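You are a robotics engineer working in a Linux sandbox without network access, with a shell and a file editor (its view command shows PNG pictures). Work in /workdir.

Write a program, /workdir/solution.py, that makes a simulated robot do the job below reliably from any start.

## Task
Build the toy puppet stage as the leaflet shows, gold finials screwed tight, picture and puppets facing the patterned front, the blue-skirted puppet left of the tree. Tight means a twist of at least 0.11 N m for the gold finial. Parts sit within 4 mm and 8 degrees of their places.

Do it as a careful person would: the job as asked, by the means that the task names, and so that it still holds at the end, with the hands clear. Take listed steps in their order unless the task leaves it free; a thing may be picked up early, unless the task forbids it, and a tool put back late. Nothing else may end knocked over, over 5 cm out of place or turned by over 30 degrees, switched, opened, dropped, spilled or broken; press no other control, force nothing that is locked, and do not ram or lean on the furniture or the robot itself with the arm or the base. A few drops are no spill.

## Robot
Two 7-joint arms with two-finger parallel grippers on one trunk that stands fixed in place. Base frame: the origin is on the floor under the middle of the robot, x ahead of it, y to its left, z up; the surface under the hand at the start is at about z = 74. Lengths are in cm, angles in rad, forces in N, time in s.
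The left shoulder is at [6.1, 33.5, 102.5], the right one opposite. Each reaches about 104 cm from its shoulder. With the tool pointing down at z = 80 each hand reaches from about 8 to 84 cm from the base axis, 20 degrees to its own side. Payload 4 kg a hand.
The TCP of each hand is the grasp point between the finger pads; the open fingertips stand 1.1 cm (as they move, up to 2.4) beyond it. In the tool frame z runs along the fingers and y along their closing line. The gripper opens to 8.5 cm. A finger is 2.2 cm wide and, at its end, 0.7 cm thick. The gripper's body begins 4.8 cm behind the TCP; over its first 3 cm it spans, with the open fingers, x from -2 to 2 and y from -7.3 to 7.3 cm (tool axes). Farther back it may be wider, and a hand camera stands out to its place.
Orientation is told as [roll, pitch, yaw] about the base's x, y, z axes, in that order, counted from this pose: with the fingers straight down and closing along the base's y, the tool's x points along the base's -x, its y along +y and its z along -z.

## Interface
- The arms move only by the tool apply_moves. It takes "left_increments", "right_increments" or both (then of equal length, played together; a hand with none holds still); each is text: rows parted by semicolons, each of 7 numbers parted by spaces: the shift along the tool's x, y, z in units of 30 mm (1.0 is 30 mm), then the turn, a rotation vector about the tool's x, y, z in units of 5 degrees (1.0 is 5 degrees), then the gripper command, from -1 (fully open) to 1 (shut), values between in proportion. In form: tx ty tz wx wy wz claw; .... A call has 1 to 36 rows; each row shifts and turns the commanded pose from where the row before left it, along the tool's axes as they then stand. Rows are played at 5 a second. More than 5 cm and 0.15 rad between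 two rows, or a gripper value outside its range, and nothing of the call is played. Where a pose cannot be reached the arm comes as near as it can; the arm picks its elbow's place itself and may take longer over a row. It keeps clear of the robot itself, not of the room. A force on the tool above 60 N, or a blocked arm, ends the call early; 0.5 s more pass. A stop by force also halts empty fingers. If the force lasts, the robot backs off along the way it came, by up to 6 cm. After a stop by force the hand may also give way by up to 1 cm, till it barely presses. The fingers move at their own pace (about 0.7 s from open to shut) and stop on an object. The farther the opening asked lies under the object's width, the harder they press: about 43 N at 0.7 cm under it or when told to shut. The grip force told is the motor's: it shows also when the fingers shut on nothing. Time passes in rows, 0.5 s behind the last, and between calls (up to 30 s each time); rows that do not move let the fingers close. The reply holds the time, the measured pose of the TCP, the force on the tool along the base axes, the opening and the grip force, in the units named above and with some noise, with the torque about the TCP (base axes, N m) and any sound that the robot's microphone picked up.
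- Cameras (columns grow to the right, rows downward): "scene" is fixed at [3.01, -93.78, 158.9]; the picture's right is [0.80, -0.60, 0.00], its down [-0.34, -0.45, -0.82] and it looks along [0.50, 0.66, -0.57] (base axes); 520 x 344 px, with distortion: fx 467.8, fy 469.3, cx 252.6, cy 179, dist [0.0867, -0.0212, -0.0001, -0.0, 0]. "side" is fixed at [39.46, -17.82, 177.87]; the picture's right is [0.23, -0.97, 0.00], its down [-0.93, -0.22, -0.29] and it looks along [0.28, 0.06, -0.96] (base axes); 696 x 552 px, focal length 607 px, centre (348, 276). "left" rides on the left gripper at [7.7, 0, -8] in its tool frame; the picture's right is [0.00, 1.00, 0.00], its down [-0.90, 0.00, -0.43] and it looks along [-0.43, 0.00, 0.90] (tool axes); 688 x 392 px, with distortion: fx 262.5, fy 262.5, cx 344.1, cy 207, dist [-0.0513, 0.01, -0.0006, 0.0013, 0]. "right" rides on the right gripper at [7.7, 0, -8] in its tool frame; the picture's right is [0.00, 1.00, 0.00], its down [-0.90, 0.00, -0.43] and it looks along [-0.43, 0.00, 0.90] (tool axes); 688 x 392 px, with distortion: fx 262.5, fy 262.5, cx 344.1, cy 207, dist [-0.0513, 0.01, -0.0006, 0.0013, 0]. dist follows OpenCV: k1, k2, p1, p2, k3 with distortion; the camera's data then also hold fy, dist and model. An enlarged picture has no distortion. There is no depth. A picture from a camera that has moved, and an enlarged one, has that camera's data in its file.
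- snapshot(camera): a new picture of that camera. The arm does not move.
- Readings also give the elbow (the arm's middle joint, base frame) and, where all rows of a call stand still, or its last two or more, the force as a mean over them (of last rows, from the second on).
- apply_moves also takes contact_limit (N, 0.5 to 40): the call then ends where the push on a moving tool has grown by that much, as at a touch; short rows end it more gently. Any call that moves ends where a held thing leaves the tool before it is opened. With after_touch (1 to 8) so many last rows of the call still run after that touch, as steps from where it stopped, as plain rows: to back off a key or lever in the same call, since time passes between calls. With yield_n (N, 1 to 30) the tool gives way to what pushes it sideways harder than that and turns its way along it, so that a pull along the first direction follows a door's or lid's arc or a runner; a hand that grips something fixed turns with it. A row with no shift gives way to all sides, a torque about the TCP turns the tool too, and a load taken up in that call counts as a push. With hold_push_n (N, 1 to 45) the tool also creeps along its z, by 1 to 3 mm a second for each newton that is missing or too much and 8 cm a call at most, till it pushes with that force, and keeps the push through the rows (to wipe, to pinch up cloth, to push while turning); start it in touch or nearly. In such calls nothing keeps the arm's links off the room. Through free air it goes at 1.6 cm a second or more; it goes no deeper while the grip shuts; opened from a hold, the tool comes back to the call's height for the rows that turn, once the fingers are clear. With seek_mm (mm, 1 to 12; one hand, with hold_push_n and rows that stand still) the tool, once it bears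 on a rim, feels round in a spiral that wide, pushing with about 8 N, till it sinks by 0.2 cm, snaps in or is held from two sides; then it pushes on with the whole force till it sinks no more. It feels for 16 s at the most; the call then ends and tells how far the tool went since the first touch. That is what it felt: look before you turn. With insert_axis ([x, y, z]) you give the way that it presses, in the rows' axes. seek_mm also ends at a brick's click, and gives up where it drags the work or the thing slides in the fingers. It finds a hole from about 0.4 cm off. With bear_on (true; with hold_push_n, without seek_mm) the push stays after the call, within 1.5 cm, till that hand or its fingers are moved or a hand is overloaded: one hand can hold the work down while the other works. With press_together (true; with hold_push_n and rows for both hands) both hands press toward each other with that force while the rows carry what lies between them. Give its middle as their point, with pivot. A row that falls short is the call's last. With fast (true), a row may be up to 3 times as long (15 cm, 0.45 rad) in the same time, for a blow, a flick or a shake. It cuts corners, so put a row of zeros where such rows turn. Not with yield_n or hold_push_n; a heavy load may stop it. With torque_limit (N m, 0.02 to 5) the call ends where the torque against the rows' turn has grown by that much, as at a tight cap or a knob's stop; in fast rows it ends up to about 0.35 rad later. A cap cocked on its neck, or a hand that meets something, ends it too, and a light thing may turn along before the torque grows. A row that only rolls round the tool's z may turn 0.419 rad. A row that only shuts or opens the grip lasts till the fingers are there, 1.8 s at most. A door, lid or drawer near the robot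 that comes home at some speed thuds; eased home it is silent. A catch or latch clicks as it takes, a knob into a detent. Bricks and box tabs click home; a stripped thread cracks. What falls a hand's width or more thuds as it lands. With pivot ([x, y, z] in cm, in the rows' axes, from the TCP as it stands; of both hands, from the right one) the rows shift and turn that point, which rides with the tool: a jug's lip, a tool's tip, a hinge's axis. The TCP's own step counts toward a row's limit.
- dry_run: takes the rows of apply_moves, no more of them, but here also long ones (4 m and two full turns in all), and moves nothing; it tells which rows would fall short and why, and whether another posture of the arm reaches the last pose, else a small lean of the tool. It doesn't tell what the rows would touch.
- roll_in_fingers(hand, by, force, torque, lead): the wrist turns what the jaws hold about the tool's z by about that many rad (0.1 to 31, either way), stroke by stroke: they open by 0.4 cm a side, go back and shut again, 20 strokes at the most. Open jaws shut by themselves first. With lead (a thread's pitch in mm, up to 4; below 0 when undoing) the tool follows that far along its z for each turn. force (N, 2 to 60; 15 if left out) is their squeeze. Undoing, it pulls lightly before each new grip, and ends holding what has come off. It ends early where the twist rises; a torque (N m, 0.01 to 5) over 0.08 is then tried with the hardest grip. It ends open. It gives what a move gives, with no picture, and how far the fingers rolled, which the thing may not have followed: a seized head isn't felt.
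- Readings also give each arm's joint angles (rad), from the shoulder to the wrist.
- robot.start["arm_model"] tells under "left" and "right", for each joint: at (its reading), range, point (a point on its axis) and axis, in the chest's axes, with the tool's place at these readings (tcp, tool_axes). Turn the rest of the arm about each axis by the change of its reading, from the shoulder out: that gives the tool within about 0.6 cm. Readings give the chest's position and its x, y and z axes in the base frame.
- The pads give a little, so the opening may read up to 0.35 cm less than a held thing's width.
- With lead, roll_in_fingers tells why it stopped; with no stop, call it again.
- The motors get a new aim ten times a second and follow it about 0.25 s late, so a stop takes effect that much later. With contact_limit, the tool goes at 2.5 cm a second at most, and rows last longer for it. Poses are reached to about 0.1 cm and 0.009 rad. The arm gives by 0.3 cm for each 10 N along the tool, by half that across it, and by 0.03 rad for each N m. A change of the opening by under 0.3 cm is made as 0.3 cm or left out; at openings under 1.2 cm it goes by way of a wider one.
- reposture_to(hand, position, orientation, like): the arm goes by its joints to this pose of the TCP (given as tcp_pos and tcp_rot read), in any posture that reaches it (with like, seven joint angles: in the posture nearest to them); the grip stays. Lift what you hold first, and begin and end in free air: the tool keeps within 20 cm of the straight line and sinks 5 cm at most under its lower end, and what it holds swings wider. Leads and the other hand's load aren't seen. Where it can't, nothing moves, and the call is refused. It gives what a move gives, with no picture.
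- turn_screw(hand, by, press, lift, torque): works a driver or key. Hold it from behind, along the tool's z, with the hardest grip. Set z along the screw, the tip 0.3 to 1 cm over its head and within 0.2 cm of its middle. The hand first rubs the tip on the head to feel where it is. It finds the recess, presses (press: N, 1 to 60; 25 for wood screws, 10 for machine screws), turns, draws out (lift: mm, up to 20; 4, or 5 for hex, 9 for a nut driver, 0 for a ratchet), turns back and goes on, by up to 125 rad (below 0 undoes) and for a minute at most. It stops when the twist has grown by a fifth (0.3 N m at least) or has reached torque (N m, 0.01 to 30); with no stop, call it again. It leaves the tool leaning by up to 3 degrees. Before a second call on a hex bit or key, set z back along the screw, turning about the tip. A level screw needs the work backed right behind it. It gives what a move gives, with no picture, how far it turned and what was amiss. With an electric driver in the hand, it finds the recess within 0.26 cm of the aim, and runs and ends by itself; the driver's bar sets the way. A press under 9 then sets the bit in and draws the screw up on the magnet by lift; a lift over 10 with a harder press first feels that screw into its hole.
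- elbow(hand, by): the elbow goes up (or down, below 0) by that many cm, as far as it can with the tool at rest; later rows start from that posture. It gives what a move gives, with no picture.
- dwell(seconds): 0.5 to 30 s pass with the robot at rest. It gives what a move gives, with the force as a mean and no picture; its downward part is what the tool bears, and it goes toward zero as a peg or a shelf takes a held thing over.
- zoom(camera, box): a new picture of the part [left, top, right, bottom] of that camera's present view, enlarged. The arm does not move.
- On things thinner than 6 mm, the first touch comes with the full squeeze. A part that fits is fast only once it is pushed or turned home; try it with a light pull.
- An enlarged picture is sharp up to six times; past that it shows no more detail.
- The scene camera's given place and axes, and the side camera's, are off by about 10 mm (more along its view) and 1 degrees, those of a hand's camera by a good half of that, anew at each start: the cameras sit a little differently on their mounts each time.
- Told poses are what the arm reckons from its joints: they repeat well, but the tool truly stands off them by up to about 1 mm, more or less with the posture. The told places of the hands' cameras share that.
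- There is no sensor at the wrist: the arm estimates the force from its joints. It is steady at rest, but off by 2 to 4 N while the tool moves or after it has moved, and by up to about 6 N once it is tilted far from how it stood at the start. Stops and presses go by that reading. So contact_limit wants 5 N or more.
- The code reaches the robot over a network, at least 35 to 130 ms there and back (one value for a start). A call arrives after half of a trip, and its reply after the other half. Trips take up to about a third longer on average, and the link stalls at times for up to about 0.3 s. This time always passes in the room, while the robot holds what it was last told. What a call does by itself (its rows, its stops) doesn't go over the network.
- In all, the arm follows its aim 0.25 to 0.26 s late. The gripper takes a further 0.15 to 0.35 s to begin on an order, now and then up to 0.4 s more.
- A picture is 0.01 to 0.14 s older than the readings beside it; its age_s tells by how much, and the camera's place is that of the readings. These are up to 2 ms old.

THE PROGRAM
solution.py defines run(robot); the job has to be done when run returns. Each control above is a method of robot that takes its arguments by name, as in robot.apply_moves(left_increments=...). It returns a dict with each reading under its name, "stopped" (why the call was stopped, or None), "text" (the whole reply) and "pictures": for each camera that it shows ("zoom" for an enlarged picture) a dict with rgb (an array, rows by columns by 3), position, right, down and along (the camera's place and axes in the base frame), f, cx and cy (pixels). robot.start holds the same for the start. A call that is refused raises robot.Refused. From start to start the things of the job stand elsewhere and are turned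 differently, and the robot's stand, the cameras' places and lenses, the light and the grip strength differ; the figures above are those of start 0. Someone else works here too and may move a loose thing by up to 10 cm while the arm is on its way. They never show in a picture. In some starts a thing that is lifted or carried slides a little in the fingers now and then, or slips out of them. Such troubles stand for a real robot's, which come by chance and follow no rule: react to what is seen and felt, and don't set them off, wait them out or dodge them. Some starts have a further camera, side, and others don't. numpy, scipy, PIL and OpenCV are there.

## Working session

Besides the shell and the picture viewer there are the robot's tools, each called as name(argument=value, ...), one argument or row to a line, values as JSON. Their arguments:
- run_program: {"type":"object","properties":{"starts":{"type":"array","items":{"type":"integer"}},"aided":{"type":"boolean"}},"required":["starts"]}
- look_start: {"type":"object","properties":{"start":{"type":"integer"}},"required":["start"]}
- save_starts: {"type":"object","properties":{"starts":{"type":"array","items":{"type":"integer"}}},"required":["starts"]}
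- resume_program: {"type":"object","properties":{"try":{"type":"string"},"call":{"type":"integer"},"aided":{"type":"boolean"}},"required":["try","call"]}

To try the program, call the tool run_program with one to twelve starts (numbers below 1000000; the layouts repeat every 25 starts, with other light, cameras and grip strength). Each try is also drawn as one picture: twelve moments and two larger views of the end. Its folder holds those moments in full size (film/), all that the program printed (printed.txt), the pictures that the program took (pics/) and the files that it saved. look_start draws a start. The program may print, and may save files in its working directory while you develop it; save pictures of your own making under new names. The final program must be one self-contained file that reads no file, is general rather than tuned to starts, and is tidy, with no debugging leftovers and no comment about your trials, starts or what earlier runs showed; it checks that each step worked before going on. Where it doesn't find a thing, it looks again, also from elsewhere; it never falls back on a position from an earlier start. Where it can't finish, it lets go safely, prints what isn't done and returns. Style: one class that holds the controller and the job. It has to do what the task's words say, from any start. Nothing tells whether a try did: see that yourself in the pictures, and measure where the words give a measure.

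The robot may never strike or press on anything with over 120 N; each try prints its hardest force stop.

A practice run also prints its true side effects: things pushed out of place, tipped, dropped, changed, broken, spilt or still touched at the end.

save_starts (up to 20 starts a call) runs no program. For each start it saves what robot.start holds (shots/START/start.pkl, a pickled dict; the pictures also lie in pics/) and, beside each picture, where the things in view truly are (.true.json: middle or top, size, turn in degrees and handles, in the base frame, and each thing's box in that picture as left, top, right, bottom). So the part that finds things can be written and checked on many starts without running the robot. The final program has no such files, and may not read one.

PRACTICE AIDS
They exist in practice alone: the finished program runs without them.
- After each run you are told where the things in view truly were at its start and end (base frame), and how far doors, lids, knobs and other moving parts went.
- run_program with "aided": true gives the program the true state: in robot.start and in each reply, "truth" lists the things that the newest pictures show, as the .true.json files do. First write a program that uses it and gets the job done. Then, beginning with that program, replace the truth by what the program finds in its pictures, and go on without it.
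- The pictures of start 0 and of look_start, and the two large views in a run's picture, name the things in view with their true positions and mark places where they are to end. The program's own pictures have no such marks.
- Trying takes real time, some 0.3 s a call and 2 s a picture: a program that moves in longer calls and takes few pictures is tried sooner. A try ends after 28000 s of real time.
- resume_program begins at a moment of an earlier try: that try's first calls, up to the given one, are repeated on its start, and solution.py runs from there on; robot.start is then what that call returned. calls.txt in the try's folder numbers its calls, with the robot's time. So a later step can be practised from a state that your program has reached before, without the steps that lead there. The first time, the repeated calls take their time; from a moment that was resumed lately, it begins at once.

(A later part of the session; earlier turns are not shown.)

```bash
cd /workdir/work; wc -l src/*.py *.py; cat mk.sh; cat src/a_geometry.py src/b_kit.py
```

```text
   199 src/a_geometry.py
   116 src/b_kit.py
   342 src/c_seeing.py
   179 src/d_arm.py
   116 src/e_plan.py
   945 src/f_job.py
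    57 arm.py
    63 cal0.py
   114 dev.py
   115 devrun.py
     9 ed.py
    81 mock.py
    16 mont.py
    66 off.py
     8 ov.py
    35 resid.py
  1907 stage.py
    10 summ.py
    23 t.py
    15 t2.py
  4416 total
#!/bin/sh
cd /workdir/work; python - <<'PY'
import glob
open('stage.py','w').write('\n\n'.join(open(f).read().strip('\n')+'\n' for f in sorted(glob.glob('src/*.py'))).replace('\n\n\n    # ----','\n\n    # ----'))
PY
"""Builds the toy puppet stage in the order of its leaflet.

Every part is modelled as a few coloured convex pieces. A colour template finds a part in the
hand cameras' pictures and a fit of its outline measures it. While one hand holds a part over
its place, the other looks at both from two sides, so that only their offset has to be right.

Lengths are in cm. Poses are 4 x 4 matrices. A part's x points to its back, y to the left, z up.
"""
import itertools
from types import SimpleNamespace as Record

import cv2
import numpy as np
from numpy.linalg import inv, norm
from scipy.spatial import ConvexHull
from scipy.spatial.transform import Rotation

HANDS = ("left", "right")
OTHER = {"left": "right", "right": "left"}
X, Y, Z = np.eye(3)
TOOL_DOWN = np.diag([-1.0, 1.0, -1.0])
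TABLE_Z = 74.0


# ---------------------------------------------------------------------------------- poses

def turn(vector):
    return cv2.Rodrigues(np.asarray(vector, float))[0]


def turn_of(matrix):
    sine = (matrix[[2, 0, 1], [1, 2, 0]] - matrix[[1, 2, 0], [2, 0, 1]]) / 2
    cosine = (np.trace(matrix[:3, :3]) - 1) / 2
    if cosine < -0.99:
        return Rotation.from_matrix(matrix[:3, :3]).as_rotvec()
    return unit(sine) * np.arctan2(norm(sine), cosine)


def unit(vectors):
    return vectors / (norm(vectors, axis=-1, keepdims=True) + 1e-12)


def pose(position=(0, 0, 0), rotation=np.eye(3)):
    result = np.eye(4)
    result[:3, :3], result[:3, 3] = rotation, position
    return result


def shifted(frame, offset):
    return pose(offset) @ frame


def place(frame, points):
    return np.asarray(points, float) @ frame[:3, :3].T + frame[:3, 3]


def about(point, vector):
    """The motion that turns by a rotation vector about a point."""
    rotation = turn(vector)
    return pose(point - rotation @ point, rotation)


def between(first, second, share):
    step = turn_of(first[:3, :3].T @ second[:3, :3])
    return pose(first[:3, 3] + share * (second[:3, 3] - first[:3, 3]),
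                first[:3, :3] @ turn(share * step))


def apart(first, second):
    """The distance and the angle between poses."""
    cosine = (np.sum(first[..., :3, :3] * second[..., :3, :3], axis=(-1, -2)) - 1) / 2
    return norm(first[..., :3, 3] - second[..., :3, 3], axis=-1), np.arccos(np.clip(cosine, -1, 1))


def line(first, second, step=1.5, twist=0.07):
    """Poses on the straight way from one pose to another, without the first."""
    length, angle = apart(first, second)
    count = int(max(length / step, angle / twist)) + 1
    return [between(first, second, (k + 1) / count) for k in range(count)]


def heading(frame):
    return np.arctan2(frame[1, 0] - frame[0, 1], frame[0, 0] + frame[1, 1])


def upright(frame):
    return pose(frame[:3, 3], turn(heading(frame) * Z))


def facing_as(frame, model):
    """A pose, turned about its own z until it faces as another does."""
    return frame @ pose(rotation=turn(-heading(inv(model) @ frame) * Z))


def spaced(reach, step):
    count = int(round(reach / step))
    return np.arange(-count, count + 1) * step


def grid(*axes):
    return np.stack(np.meshgrid(*axes, indexing="ij"), -1).reshape(-1, len(axes)).astype(float)


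# --------------------------------------------------------------------------------- shapes

def block(x, y, z):
    """Corners of a box; a single number is a half width."""
    return grid(*[(-side, side) if np.isscalar(side) else side for side in (x, y, z)])


def lathe(profile, squash=1.0, shift=(0, 0, 0), count=16):
    """A body of revolution about z from (radius, height) pairs."""
    angles = np.arange(count) * 2 * np.pi / count
    ring = np.c_[squash * np.cos(angles), np.sin(angles), 0 * angles] * (1 + 3.3 / count ** 2)
    return np.vstack([radius * ring + height * Z for radius, height in profile]) + shift


def plate(x, outline):
    """A prism along x from the (y, z) outline of its left half."""
    return np.array([(depth, side * y, z) for depth in x for y, z in outline for side in (1, -1)])


def limb(start, end, radius):
    ring = lathe([(radius, 0)], count=8)
    return np.vstack([ring + start, ring + end])


def piece(colour, points, role="solid", rounding=(0, 0, 0)):
    """A convex piece: a "solid", the mouth of a "hole" in that colour, or a "vague" pattern."""
    return Record(colour=colour, points=points, role=role, rounding=rounding)


def shape(pieces, grain, **traits):
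    """Gathers the faces and edges of a part's pieces. grain is the size of its details."""
    faces, starts, edges = [], [], []
    for index, item in enumerate(pieces):
        hull = ConvexHull(item.points)
        _, distinct = np.unique(hull.equations.round(5) + 0.0, axis=0, return_index=True)
        starts.append(len(faces))
        faces.extend(hull.equations[distinct])
        for one, neighbours in enumerate(hull.neighbors):
            for corner, two in enumerate(neighbours):
                if one < two and norm(hull.equations[one] - hull.equations[two]) > 1e-5:
                    ends = item.points[np.delete(hull.simplices[one], corner)]
                    edges.append(np.r_[ends.ravel(), hull.equations[[one, two]].ravel(), index])
    edges = np.array(edges)
    corners = np.vstack([item.points for item in pieces])
    low, high = corners.min(0), corners.max(0)
    skin = np.vstack([np.linspace(edge[:3], edge[3:6], int(norm(edge[:3] - edge[3:6]) / 1.2) + 2)
                      for edge in edges])
    return Record(
        skin=skin[np.unique((skin / 0.7).round(), axis=0, return_index=True)[1]],
        faces=np.array(faces), starts=np.array(starts), ends=edges[:, :6].reshape(-1, 2, 3),
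        sides=edges[:, 6:14].reshape(-1, 2, 4), owner=edges[:, 14].astype(int),
        colour=np.array([list(COLOURS).index(item.colour) for item in pieces]),
        hole=np.array([item.role == "hole" for item in pieces]),
        vague=np.array([item.role == "vague" for item in pieces]),
        rounding=np.array([item.rounding for item in pieces]),
        low=np.array([item.points.min(0) for item in pieces]),
        high=np.array([item.points.max(0) for item in pieces]),
        corners=corners[ConvexHull(corners).vertices], middle=(low + high) / 2,
        radius=norm(high - low) / 2, grain=grain, **traits)


def cast(form, origin, rays):
    """How far unit rays go before they meet a shape, and which piece they meet."""
    slope = rays @ form.faces[:, :3].T + 1e-12
    reach = -(form.faces[:, :3] @ origin + form.faces[:, 3]) / slope
    enter = np.maximum.reduceat(np.where(slope < 0, reach, -np.inf), form.starts, axis=1)
    leave = np.minimum.reduceat(np.where(slope > 0, reach, np.inf), form.starts, axis=1)
    enter[(enter > leave) | (enter < 0)] = np.inf
    return enter.min(1), enter.argmin(1)


def distance(form, points):
    """A close lower bound of the points' distances from a shape."""
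    heights = points @ form.faces[:, :3].T + form.faces[:, 3]
    by_faces = np.maximum.reduceat(heights, form.starts, axis=1)
    outside = np.maximum(form.low - points[:, None], points[:, None] - form.high)
    by_boxes = norm(np.maximum(outside, 0), axis=2)
    return np.where(by_faces > 0, np.maximum(by_faces, by_boxes), by_faces).min(1)


# log(red / green), log(green / blue) and log(brightness) against the table: means, spreads
COLOURS = {
    "red": ((0.75, 0.08, -0.45), (0.22, 0.18, 0.6)),
    "gold": ((0.17, 0.67, -0.2), (0.08, 0.22, 0.6)),
    "wood": ((0.12, 0.25, -0.05), (0.055, 0.09, 0.65)),
    "brown": ((0.235, 0.13, -0.45), (0.065, 0.08, 0.55)),
    "umber": ((0.3, 0.33, -0.9), (0.1, 0.15, 0.55)),
    "black": ((0.05, 0.05, -1.2), (0.1, 0.16, 0.35)),
    "green": ((-0.33, 0.28, -0.65), (0.14, 0.13, 0.55)),
    "lime": ((-0.18, 0.37, 0.15), (0.06, 0.14, 0.55)),
    "cream": ((0.0, 0.05, 0.35), (0.04, 0.06, 0.28)),
    "blue": ((-0.14, -0.28, -0.4), (0.09, 0.12, 0.5)),
    "paper": ((-0.06, -0.08, 0.65), (0.06, 0.09, 0.19)),
    "ink": ((0.15, 0.03, -0.65), (0.09, 0.1, 0.35)),
}
TONE, SPREAD = np.array(list(COLOURS.values()), np.float32).transpose(1, 0, 2)
# ------------------------------------------------------------------------------------ kit

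FILM = 0.004
ROUND, ROUND_SIDES = (0.13, 0.13, 0.13), (0.13, 0.13, 0)
SIDES = (1, -1)
POST_AT = (4.2, 12.5)
TRESTLE_AT = (-3.8, 9.2)
FIGURE_STEP = 5.75
FLUTES, THREAD, PITCH = 10, 6 * 2 * np.pi, 0.08
BOARD_HEIGHT = {"floor": 2.4, "post holder": 2.2, "figure holder": 2.2}


def floor_shape():
    sockets = [block(a, b, (0, 2 * FILM)) + (at[0], side * at[1], 0) for side in SIDES
               for at, a, b in ((POST_AT, 0.65, 0.65), (TRESTLE_AT, 1.05, 0.55))]
    return shape([piece("umber", block(7, 14.8, (-2.4, 0))),
                  piece("brown", block(7, 14.8, (0, FILM)))]
                 + [piece("brown", mouth, "hole") for mouth in sockets], 1.2, turns=24)


def holder_shape(depth, width):
    return shape([piece("wood", block(depth / 2, width / 2, (-2.2, 0)))], 1.2, turns=24)


def leaflet_shape():
    lean = pose(0.6 * Z, turn(np.radians(29) * Y))
    prints = [block((-FILM, 0), y, z) for y, z in (((-17.3, -2.9), (1.55, 8.35)),
                                                   ((6.7, 13.5), (2.8, 9)))]
    return shape([piece("paper", place(lean, block((0, 0.3), 21, (0, 29.8))))]
                 + [piece("ink", place(lean, patch)) for patch in prints], 1.5, turns=36)


def post_shape():
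    bands = [piece("gold", block(1 + FILM, 1 + FILM, z), rounding=ROUND_SIDES)
             for z in ((0.65, 1.85), (13.15, 14.35))]
    stud = piece("gold", lathe([(0.24, 15), (0.24, 17.66), (0.13, 17.8)], count=12))
    return shape([piece("red", block(1, 1, (0, 15)), rounding=ROUND),
                  piece("wood", block(0.6, 0.6, (-1.7, 0))), stud, *bands], 0.4, turns=12)


def backdrop_shape():
    board = plate((-0.25, 0.25), [(11.75, 0), (12.05, 0.3), (12.05, 14.8)])
    paints = [("red", 11.67, (4, 14.55), "solid"), ("cream", 10.7, (4, 13.6), "solid"),
              ("green", 11.67, (0.27, 4), "solid"), ("green", 11.8, (3.4, 5.3), "vague")]
    return shape([piece("wood", board)]
                 + [piece(colour, block((-0.25 - (k + 1) * FILM, -0.25), y, z), role)
                    for k, (colour, y, z, role) in enumerate(paints)], 0.6, turns=48)


def gable_shape():
    crest = plate((-0.65, 0.65), [(8.6, 1.6), (7.4, 2.25), (0.2, 5.4)])
    holes = [piece("red", lathe([(0.3, 1.6), (0.3, 1.6 + FILM)], shift=(0, side * POST_AT[1], 0),
                                count=12), "hole") for side in SIDES]
    return shape([piece("red", block(1, 13.7, (0, 1.6)), rounding=ROUND), piece("gold", crest),
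                  *holes], 0.6, turns=48)


def finial_shape():
    body = lathe([(0.92, 0), (1.245, 0.33), (1.245, 1.44), (0.1, 2.9)])
    return shape([piece("gold", body)], 0.3, turns=8)


def trestle_shape():
    horns = [block(sorted((side * 0.95, side * 2.2)), 0.7, (0, 4.2)) for side in SIDES]
    caps = [block(sorted((side * (0.95 - FILM), side * (2.2 + FILM))), 0.7 + FILM,
                  (3.75, 4.2 + FILM)) for side in SIDES]
    return shape([piece("black", block(2.2, 0.7, (0, 2.4)), rounding=ROUND),
                  piece("wood", block(1, 0.5, (-1.7, 0)))]
                 + [piece("black", horn, rounding=ROUND) for horn in horns]
                 + [piece("gold", cap, rounding=ROUND) for cap in caps], 0.35, turns=16)


def trunk_shape():
    angles = np.linspace(-1, 1, 9) * np.arcsin(1.4 / 1.65)
    body = np.array([(side * 1.65 * np.cos(a), y, 1.65 * np.sin(a))
                     for side in SIDES for a in angles for y in (-8.45, 8.45)])
    ends = [piece("wood", block(0.9, sorted((side * 8.45, side * 9.9)), 0.9), rounding=[0.06] * 3)
            for side in SIDES]
    holes = [piece("lime", lathe([(0.34, 1.4), (0.34, 1.4 + FILM)], shift=k * FIGURE_STEP * Y,
                                 count=12), "hole") for k in (-1, 0, 1)]
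    return shape([piece("lime", body), *ends, *holes], 0.6, turns=36)


def pin():
    return piece("gold", lathe([(0.18, -1.77), (0.3, -1.6), (0.3, 0)], count=12))


def puppet_shape(skirt, skin):
    arms = []
    for side in SIDES:
        elbow = (0, side * 1.52, 3.25)
        arms += [piece(skin, limb((0, side * 1.1, 4.6), elbow, 0.28)),
                 piece("gold", limb(elbow, (-0.9, side * 0.75, 2.75), 0.22))]
    return shape([piece(skirt, lathe([(1.38, 0), (0.86, 2.85)], count=12)),
                  piece("gold", lathe([(0.83, 2.85), (0.83, 3.25)], count=12)),
                  piece("black", lathe([(0.8, 3.25), (1, 4.4), (0.55, 4.9)], 0.78, count=12)),
                  piece(skin, lathe([(0.5, 4.9), (0.85, 6.1), (0.88, 6.9)], 1.1, count=12)),
                  piece("gold", lathe([(0.92, 6.9), (0.85, 7.7), (0.2, 8.8)], count=12)),
                  pin(), *arms], 0.35, turns=12)


def tree_shape():
    rim = [(1.7, 0), (2.8, 2.7), (2.6, 4.2), (0.85, 8.0), (0.02, 9.4)]
    leaf = [(1.47, 0.25), (2.42, 2.8), (2.27, 4.1), (0.6, 7.9), (0.02, 8.9)]
    return shape([piece("gold", plate((-0.3, 0.3), rim)),
                  piece("green", plate((-0.3 - FILM, 0.3 + FILM), leaf)), pin()], 0.4, turns=16)


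SHAPES = {
    "floor": floor_shape(), "post holder": holder_shape(16, 17),
    "figure holder": holder_shape(15.5, 26), "leaflet": leaflet_shape(),
    "post": post_shape(), "backdrop": backdrop_shape(),
    "gable": gable_shape(), "finial": finial_shape(), "trestle": trestle_shape(),
    "trunk": trunk_shape(), "tree": tree_shape(), "blue puppet": puppet_shape("blue", "cream"),
    "red puppet": puppet_shape("brown", "red"),
}
```

```bash
cd /workdir/work; cat src/c_seeing.py
```

```text
# --------------------------------------------------------------------------------- seeing

def tones(colours):
    logs = np.log(colours + 0.06)
    return np.stack([logs[..., 0] - logs[..., 1], logs[..., 1] - logs[..., 2], logs.mean(-1)], -1)


def likeness(tone, colour):
    """From 0 to 1: how well tones suit a colour."""
    misfit = (((tone - TONE[colour]) / SPREAD[colour]) ** 2).sum(-1)
    return 1 / (1 + (misfit / 3.5) ** 3)


def camera_of(picture):
    axes = np.transpose([picture["right"], picture["down"], picture["along"]])
    return pose(picture["position"], Rotation.from_matrix(axes).as_matrix())


def project(view, points):
    """Column, row and depth of points in a picture."""
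    local = (points - view.pose[:3, 3]) @ view.pose[:3, :3]
    depth = local[..., 2]
    scale = view.f / np.maximum(depth, 0.5)
    return local[..., 0] * scale + view.cx, local[..., 1] * scale + view.cy, depth


def rays_of(view, columns, rows):
    local = np.c_[(columns - view.cx) / view.f, (rows - view.cy) / view.f, np.ones(len(rows))]
    return unit(local) @ view.pose[:3, :3].T


def pixels(view, points):
    """The pixels that points fall on, and whether the picture shows them past the robot."""
    column, row, depth = project(view, points)
    height, width = view.cover.shape
    inside = (column > 3) & (column < width - 4) & (row > 3) & (row < height - 4) & (depth > 2)
    row, column = (np.where(inside, value + 0.5, 0).astype(int) for value in (row, column))
    return row, column, inside & (view.cover[row, column] > depth)


def table_grey(view, rgb):
    """The bare table's colour, which all colours in that camera's pictures are taken against."""
    row, column, seen = pixels(view, grid(np.arange(52, 80), np.arange(-50, 35), [TABLE_Z]))
    colours = np.float64(rgb[row[seen], column[seen]])
    tint = np.ptp(np.log(colours + 10), axis=1)
    return np.median(colours[tint <= np.median(tint)], 0)


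def ball_depth(eye, rays, balls):
    """How far rays go before they meet one of the robot's balls."""
    centres, radii = np.float32(balls[:, :3] - eye), np.float32(balls[:, 3] * 1.1 + 0.1)
    span, middle = norm(centres, axis=1), unit(rays.mean(0))
    cone = np.arccos(np.clip((rays @ middle).min(), -1, 1))
    near = (span > radii + 1.2) & (np.arccos(np.clip(unit(centres) @ middle, -1, 1))
                                   < cone + 1.6 * radii / span)
    along = np.float32(rays) @ centres[near].T
    met = (along > 0) & (along ** 2 > (span ** 2 - radii ** 2)[near])
    return np.where(met, along, np.inf).min(1, initial=np.inf)


def robot_cover(view, balls, size):
    """The depth at which the robot's own links block each pixel."""
    rows, columns = (np.arange(2, side, 5) for side in size)
    rays = rays_of(view, *grid(rows, columns).T[::-1])
    depth = ball_depth(view.pose[:3, 3], rays, balls) * (rays @ view.pose[:3, 2])
    return cv2.resize(np.float32(depth.reshape(len(rows), -1)), size[::-1],
                      interpolation=cv2.INTER_NEAREST)


def colour_maps(view):
    if view.maps is None:
        tone = tones(cv2.GaussianBlur(view.image, (0, 0), 0.7))
        view.maps = np.array([likeness(tone, k) for k in range(len(COLOURS))], np.float16)
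    return view.maps


def template(form, frame, view, level=None, count=160):
    """Points of a part's look from a camera: in its colours within, not in them just outside.

    Whatever lies under the height `level` is taken as hidden in a socket.
    """
    eye = view.pose[:3, 3]
    ahead = unit(place(frame, form.middle) - eye)
    across = unit(np.cross(ahead, Z + 0.01 * X))
    lens = Record(pose=pose(eye, np.c_[across, np.cross(ahead, across), ahead]), cx=0, cy=0,
                  f=norm(place(frame, form.middle) - eye) / form.grain)
    column, row, _ = project(lens, place(frame, form.corners))
    axes = [np.arange(max(v.min(), -45) - 1.5, min(v.max(), 45) + 2) for v in (column, row)]
    size = [len(axis) for axis in axes]
    rays = rays_of(lens, *grid(*axes).T)
    depth, hit = cast(form, place(inv(frame), eye), rays @ frame[:3, :3])
    inside = np.isfinite(depth)
    depth[~inside] = 0
    if level is not None:
        inside &= eye[2] + rays[:, 2] * depth > level
    colour = np.where(inside, form.colour[hit] + 1, 0)
    near_colour, near_depth = (
        cv2.dilate((value * inside).astype(np.float32).reshape(size), np.ones((3, 3))).ravel()
        for value in (colour, depth))
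    colour = np.where(inside, colour, near_colour).astype(int) - 1
    inner = inside & ~(form.hole | form.vague)[hit]
    weight = np.where(inner, np.maximum(np.bincount(colour[inner], minlength=len(COLOURS)),
                                        10)[colour] ** -0.4, 0)
    ring = ~inside & (colour >= 0)
    weight = weight / (weight.sum() + 1e-9) - 0.7 * ring / max(ring.sum(), 1)
    order = np.lexsort((np.random.default_rng(0).random(len(weight)), weight))
    total = np.cumsum(np.abs(weight[order]))
    picked = order[np.searchsorted(total, (np.arange(count) + 0.5) / count * total[-1])]
    points = eye + rays[picked] * np.where(inside, depth, near_depth)[picked, None]
    return Record(points=place(inv(frame), points), colour=colour[picked],
                  weight=np.sign(weight[picked]) * total[-1] / count)


def copies(frame, offsets):
    frames = np.repeat(frame[None], len(offsets), 0)
    frames[:, :3, 3] += offsets
    return frames


def agreement(views, templates, frames):
    """How well the pictures bear out each of several poses of a part: about 0 to 1."""
    score, shown = 0, 0
    for view, look in zip(views, templates):
        points = look.points @ frames[:, :3, :3].transpose(0, 2, 1) + frames[:, None, :3, 3]
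        row, column, seen = pixels(view, points)
        score = score + (colour_maps(view)[look.colour, row, column] * seen) @ look.weight
        shown = shown + seen @ np.maximum(look.weight, 0)
    return score / np.maximum(shown, 0.6)


def match(form, views, frames, shifts, axis, level=None):
    """The best pose among `frames` moved by `shifts`, refined by turning about `axis`."""
    def best_of(templates, trials):
        scores = agreement(views, templates, trials)
        return scores.max(), trials[scores.argmax()]

    def looks(frame):
        return [template(form, frame, view, level) for view in views]

    first = unit(np.cross(axis, [0.6, 0.48, 0.64]))
    nearby = grid(spaced(2, 1), spaced(2, 1)) @ [first, np.cross(axis, first)]
    found = sorted((best_of(looks(frame), copies(frame, shifts)) for frame in frames),
                   key=lambda entry: -entry[0])[:3]
    for k, (score, frame) in enumerate(found):
        for step in (0.7 * form.grain, 0.3 * form.grain):
            twists = spaced(2, 1) * step / form.radius * 1.5
            trials = [copies(about(place(frame, form.middle), twist * axis) @ frame,
                             nearby * step) for twist in twists]
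            score, frame = best_of(looks(frame), np.vstack(trials))
        found[k] = score, frame
    return max(found, key=lambda entry: entry[0])


def likely_places(form, views, rest, places, count):
    """The few of many places, each with a turn, that look most like a part resting there."""
    middle, yaws = places.mean(0), np.linspace(0, 2 * np.pi, form.turns, endpoint=False)
    frames = [pose(middle, turn(yaw * Z)) @ rest for yaw in yaws]
    heat = np.array([agreement(views, [template(form, frame, view, None, 50) for view in views],
                               copies(frame, places - middle)) for frame in frames])
    peaks = []
    for _ in range(count):
        k, best = np.unravel_index(heat.argmax(), heat.shape)
        peaks.append(shifted(frames[k], places[best] - middle))
        heat[:, norm(places - places[best], axis=1) < 4 + 0.3 * form.radius] = -9
    return peaks


def blocked(eye, points, parts, margin=0.2):
    """Which points a camera cannot see for the parts in front of them."""
    reach, rays = norm(points - eye, axis=1), unit(points - eye)
    hidden = np.zeros(len(points), bool)
    for part in parts:
        near = norm(np.cross(rays, place(part.pose, part.form.middle) - eye), axis=1)
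        near = near < part.form.radius
        if near.any():
            depth, _ = cast(part.form, place(inv(part.pose), eye), rays[near] @ part.pose[:3, :3])
            hidden[near] |= depth < reach[near] - margin
    return hidden


def doubt(sights):
    """How unsure a point's place over the table is, when it is seen along some lines."""
    sights = np.reshape(sights, (-1, 3))
    known = np.diag([0.02, 0.02, 0.1]) + len(sights) * np.eye(3) - sights.T @ sights
    return np.sqrt(np.trace(inv(known)[:2, :2]))


def outline(part, view, parts):
    """Visible points of a part's outline, with the outward normal and inner colour of each."""
    form, eye = part.form, place(inv(part.pose), view.pose[:3, 3])
    facing = form.sides[..., :3] @ eye + form.sides[..., 3] > 0
    edges = np.flatnonzero(facing[:, 0] != facing[:, 1])
    start, span = form.ends[edges, 0], form.ends[edges, 1] - form.ends[edges, 0]
    spacing = max(0.1, 5 * norm(eye - form.middle) / view.f)
    counts = np.ceil(norm(span, axis=1) / spacing).astype(int)
    of = np.repeat(np.arange(len(edges)), counts)
    share = (np.arange(len(of)) - (np.cumsum(counts) - counts)[of] + 0.5) / counts[of]
    points, owner = start[of] + share[:, None] * span[of], form.owner[edges][of]
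    length = norm(np.cross(span[of], unit(points - eye)), axis=1) / counts[of]
    normal = unit(np.cross(span[of], points - eye))
    normal *= np.sign((normal * form.sides[edges, :, :3].sum(1)[of]).sum(1))[:, None]
    rounded = np.abs(normal) * form.rounding[owner]
    points -= normal * (rounded.sum(1) - norm(rounded, axis=1))[:, None]
    normal[form.hole[owner]] *= -1
    keep = np.flatnonzero(pixels(view, place(part.pose, points))[2] & (length > 0.02))
    keep = keep[~blocked(view.pose[:3, 3], place(part.pose, points[keep]), parts)]
    (depth, beside), (inner_depth, inner) = (
        cast(form, eye, unit(points[keep] + offset * normal[keep] - eye)) for offset in (0.07, -0.12))
    colour, hole = form.colour[owner[keep]], form.hole[owner[keep]] | form.hole[beside]
    seam = np.isfinite(depth) & ((form.colour[beside] == colour) & ~hole | form.vague[beside])
    keep = keep[~seam & np.isfinite(inner_depth) & (form.colour[inner] == colour) & ~form.vague[inner]]
    return Record(points=place(part.pose, points[keep]), length=length[keep],
                  normal=normal[keep] @ part.pose[:3, :3].T, colour=form.colour[owner[keep]])


def find_edges(view, edge, reach):
    """Adds to each outline point the offsets and strengths of the three best edges near it."""
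    column, row, depth = project(view, edge.points)
    normal = edge.normal @ view.pose[:3, :2]
    scale = view.f / (depth * norm(normal, axis=1))
    step = max(0.6, reach * np.median(scale) / 16)
    normal, offsets = unit(normal), spaced(20, 1) * step
    image = cv2.GaussianBlur(view.image, (0, 0), max(0.7, 0.6 * step))
    profile = 0
    for aside in (-2, 0, 2):
        at = [centre[:, None] + normal[:, k, None] * offsets + sign * aside * normal[:, 1 - k, None]
              for k, centre, sign in ((0, column, 1), (1, row, -1))]
        profile = profile + cv2.remap(image, *np.float32(at), cv2.INTER_LINEAR,
                                      borderMode=cv2.BORDER_REPLICATE) / 3
    slope = norm(profile[:, 2:] - profile[:, :-2], axis=2) / (profile[:, 1:-1].mean(2) + 0.3)
    like = likeness(tones(profile), edge.colour[:, None])
    before, peak, after = slope[:, 1:-3], slope[:, 2:-2], slope[:, 3:-1]
    strength = np.tanh(peak / 0.25) * (0.1 + like[:, :-6]) * (1 - 0.6 * like[:, 6:])
    strength *= (peak > before) & (peak >= after)
    where = offsets[3:-3] + step * (after - before) / (2 * (2 * peak - before - after) + 1e-9)
    best = np.argsort(-strength, axis=1)[:, :3]
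    edge.strength = np.take_along_axis(strength, best, 1)
    edge.offset = np.take_along_axis(where, best, 1) / scale[:, None] * (edge.strength > 0)
    edge.noise = np.hypot(0.02, 0.7 / scale)


def leverage(frame, edge):
    """How outline points move along their normals with a small motion of a frame."""
    arms = np.cross(edge.points - frame[:3, 3], edge.normal)
    return np.c_[edge.normal @ frame[:3, :3], arms @ frame[:3, :3]]


def nudge(step):
    return pose(step[:3], turn(step[3:]))


def in_view(part, view):
    column, row, depth = project(view, place(part.pose, part.form.middle))
    height, width = view.cover.shape
    margin = 1.5 * part.form.radius * view.f / max(depth - part.form.radius, 1)
    return -margin < column < width + margin and -margin < row < height + margin


def fit(freedoms, views, parts, reaches=(0.45, 0.18), mounts=None):
    """Moves parts so that their outlines lie on the pictures' edges.

    `freedoms` holds (group, frame, spreads): how far a group of parts may move together along
    and about the frame's axes. Each picture may be a little off by itself; with `mounts`, the
    cameras' places on the hands are fitted too. A part's `fit` tells how much of its visible
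    outline was found, and its `seen` how long that outline is.
    """
    groups, frames, spreads = (list(column) for column in zip(*freedoms))
    member = {part.name: [any(other is part for other in group) for group in groups]
              for part in parts}
    moving = [part for part in parts if any(member[part.name])]
    spreads += [(0.08,) * 3 + (0.0015,) * 3] * len(views)
    spreads += [(0.7,) * 3 + (0.015,) * 3] * (2 if mounts else 0)
    stiffness = np.ravel(spreads) ** -2.0
    moved = np.zeros(len(stiffness))
    for part in moving:
        part.fit = part.seen = 0.0
    for reach in reaches:
        edges = []
        for (v, view), (p, part) in itertools.product(enumerate(views), enumerate(moving)):
            edge = outline(part, view, parts) if in_view(part, view) else None
            if edge and len(edge.points):
                find_edges(view, edge, reach)
                slopes = np.zeros((len(edge.points), len(spreads), 6))
                for g in np.flatnonzero(member[part.name]):
                    slopes[:, g] = leverage(frames[g], edge)
                slopes[:, len(groups) + v] = -leverage(view.pose, edge)
                if mounts:
                    slopes[:, HANDS.index(view.hand) - 2] = slopes[:, len(groups) + v]
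                worth = edge.length * 2 / (1 + edge.length.sum() / 8)
                edges.append((slopes.reshape(len(slopes), -1), edge.offset, edge.strength,
                              edge.noise, edge.length, worth, np.full(len(slopes), p)))
        if not edges:
            return
        slopes, offset, strength, noise, length, worth, owner = map(np.concatenate, zip(*edges))
        step = np.zeros(len(stiffness))
        for blur in np.r_[reach * 0.6 * 0.72 ** np.arange(8), 0, 0]:
            width = np.hypot(blur, 1.5 * noise)[:, None]
            odds = strength * np.exp(-0.5 * ((offset - (slopes @ step)[:, None]) / width) ** 2)
            found = odds.sum(1) / (odds.sum(1) + 0.1)
            target = (odds * offset).sum(1) / (odds.sum(1) + 1e-12)
            weighted = slopes.T * (found * worth / (noise ** 2 + (blur / 3) ** 2))
            step = np.linalg.solve(weighted @ slopes + np.diag(stiffness),
                                   weighted @ target - stiffness * moved)
        moved += step
        steps = step.reshape(-1, 6)
        for g, group in enumerate(groups):
            change = frames[g] @ nudge(steps[g]) @ inv(frames[g])
            frames[g] = change @ frames[g]
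            for part in group:
                part.pose = change @ part.pose
        for p, part in enumerate(moving):
            part.seen = length[owner == p].sum()
            part.fit = (found * length)[owner == p].sum() / (part.seen + 1)
        for v, view in enumerate(views):
            shared = steps[HANDS.index(view.hand) - 2] if mounts else 0
            view.pose = view.pose @ nudge(steps[len(groups) + v] + shared)
        for k, hand in enumerate(HANDS if mounts else ()):
            mounts[hand] = mounts[hand] @ nudge(steps[k - 2])


def fluting(view, finial):
    """The ripple of light and shade round a finial's cone. Its phase turns with the flutes."""
    angles, radii = grid(np.arange(120) * np.pi / 60, np.linspace(0.4, 1.1, 12)).T
    cone = np.c_[radii * np.cos(angles), radii * np.sin(angles), 3.03 - 1.275 * radii]
    row, column, _ = pixels(view, finial.pose[:3, 3] + cone)
    shade = np.log(view.image[row, column].sum(1) + 0.1).reshape(120, -1)
    return np.fft.fft(shade, axis=0)[FLUTES - 2:FLUTES + 3]


def borne_out(parts):
    """The share of some fitted parts' outlines that was found; middling if little was in view."""
    return (sum(part.fit * part.seen for part in parts) + 1.5) / (sum(part.seen for part in parts) + 3)


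def trial(part, frame, spreads, views, parts, reaches):
    """A copy of a part, fitted from a guessed pose and given a score by outline and colours."""
    guess = Record(**{**vars(part), "pose": frame})
    others = [item for item in parts if item is not part]
    fit([([guess], *spreads)], [Record(**vars(view)) for view in views], others + [guess], reaches)
    looks = [template(part.form, guess.pose, view) for view in views]
    guess.score = guess.fit + agreement(views, looks, guess.pose[None])[0]
    return guess
```

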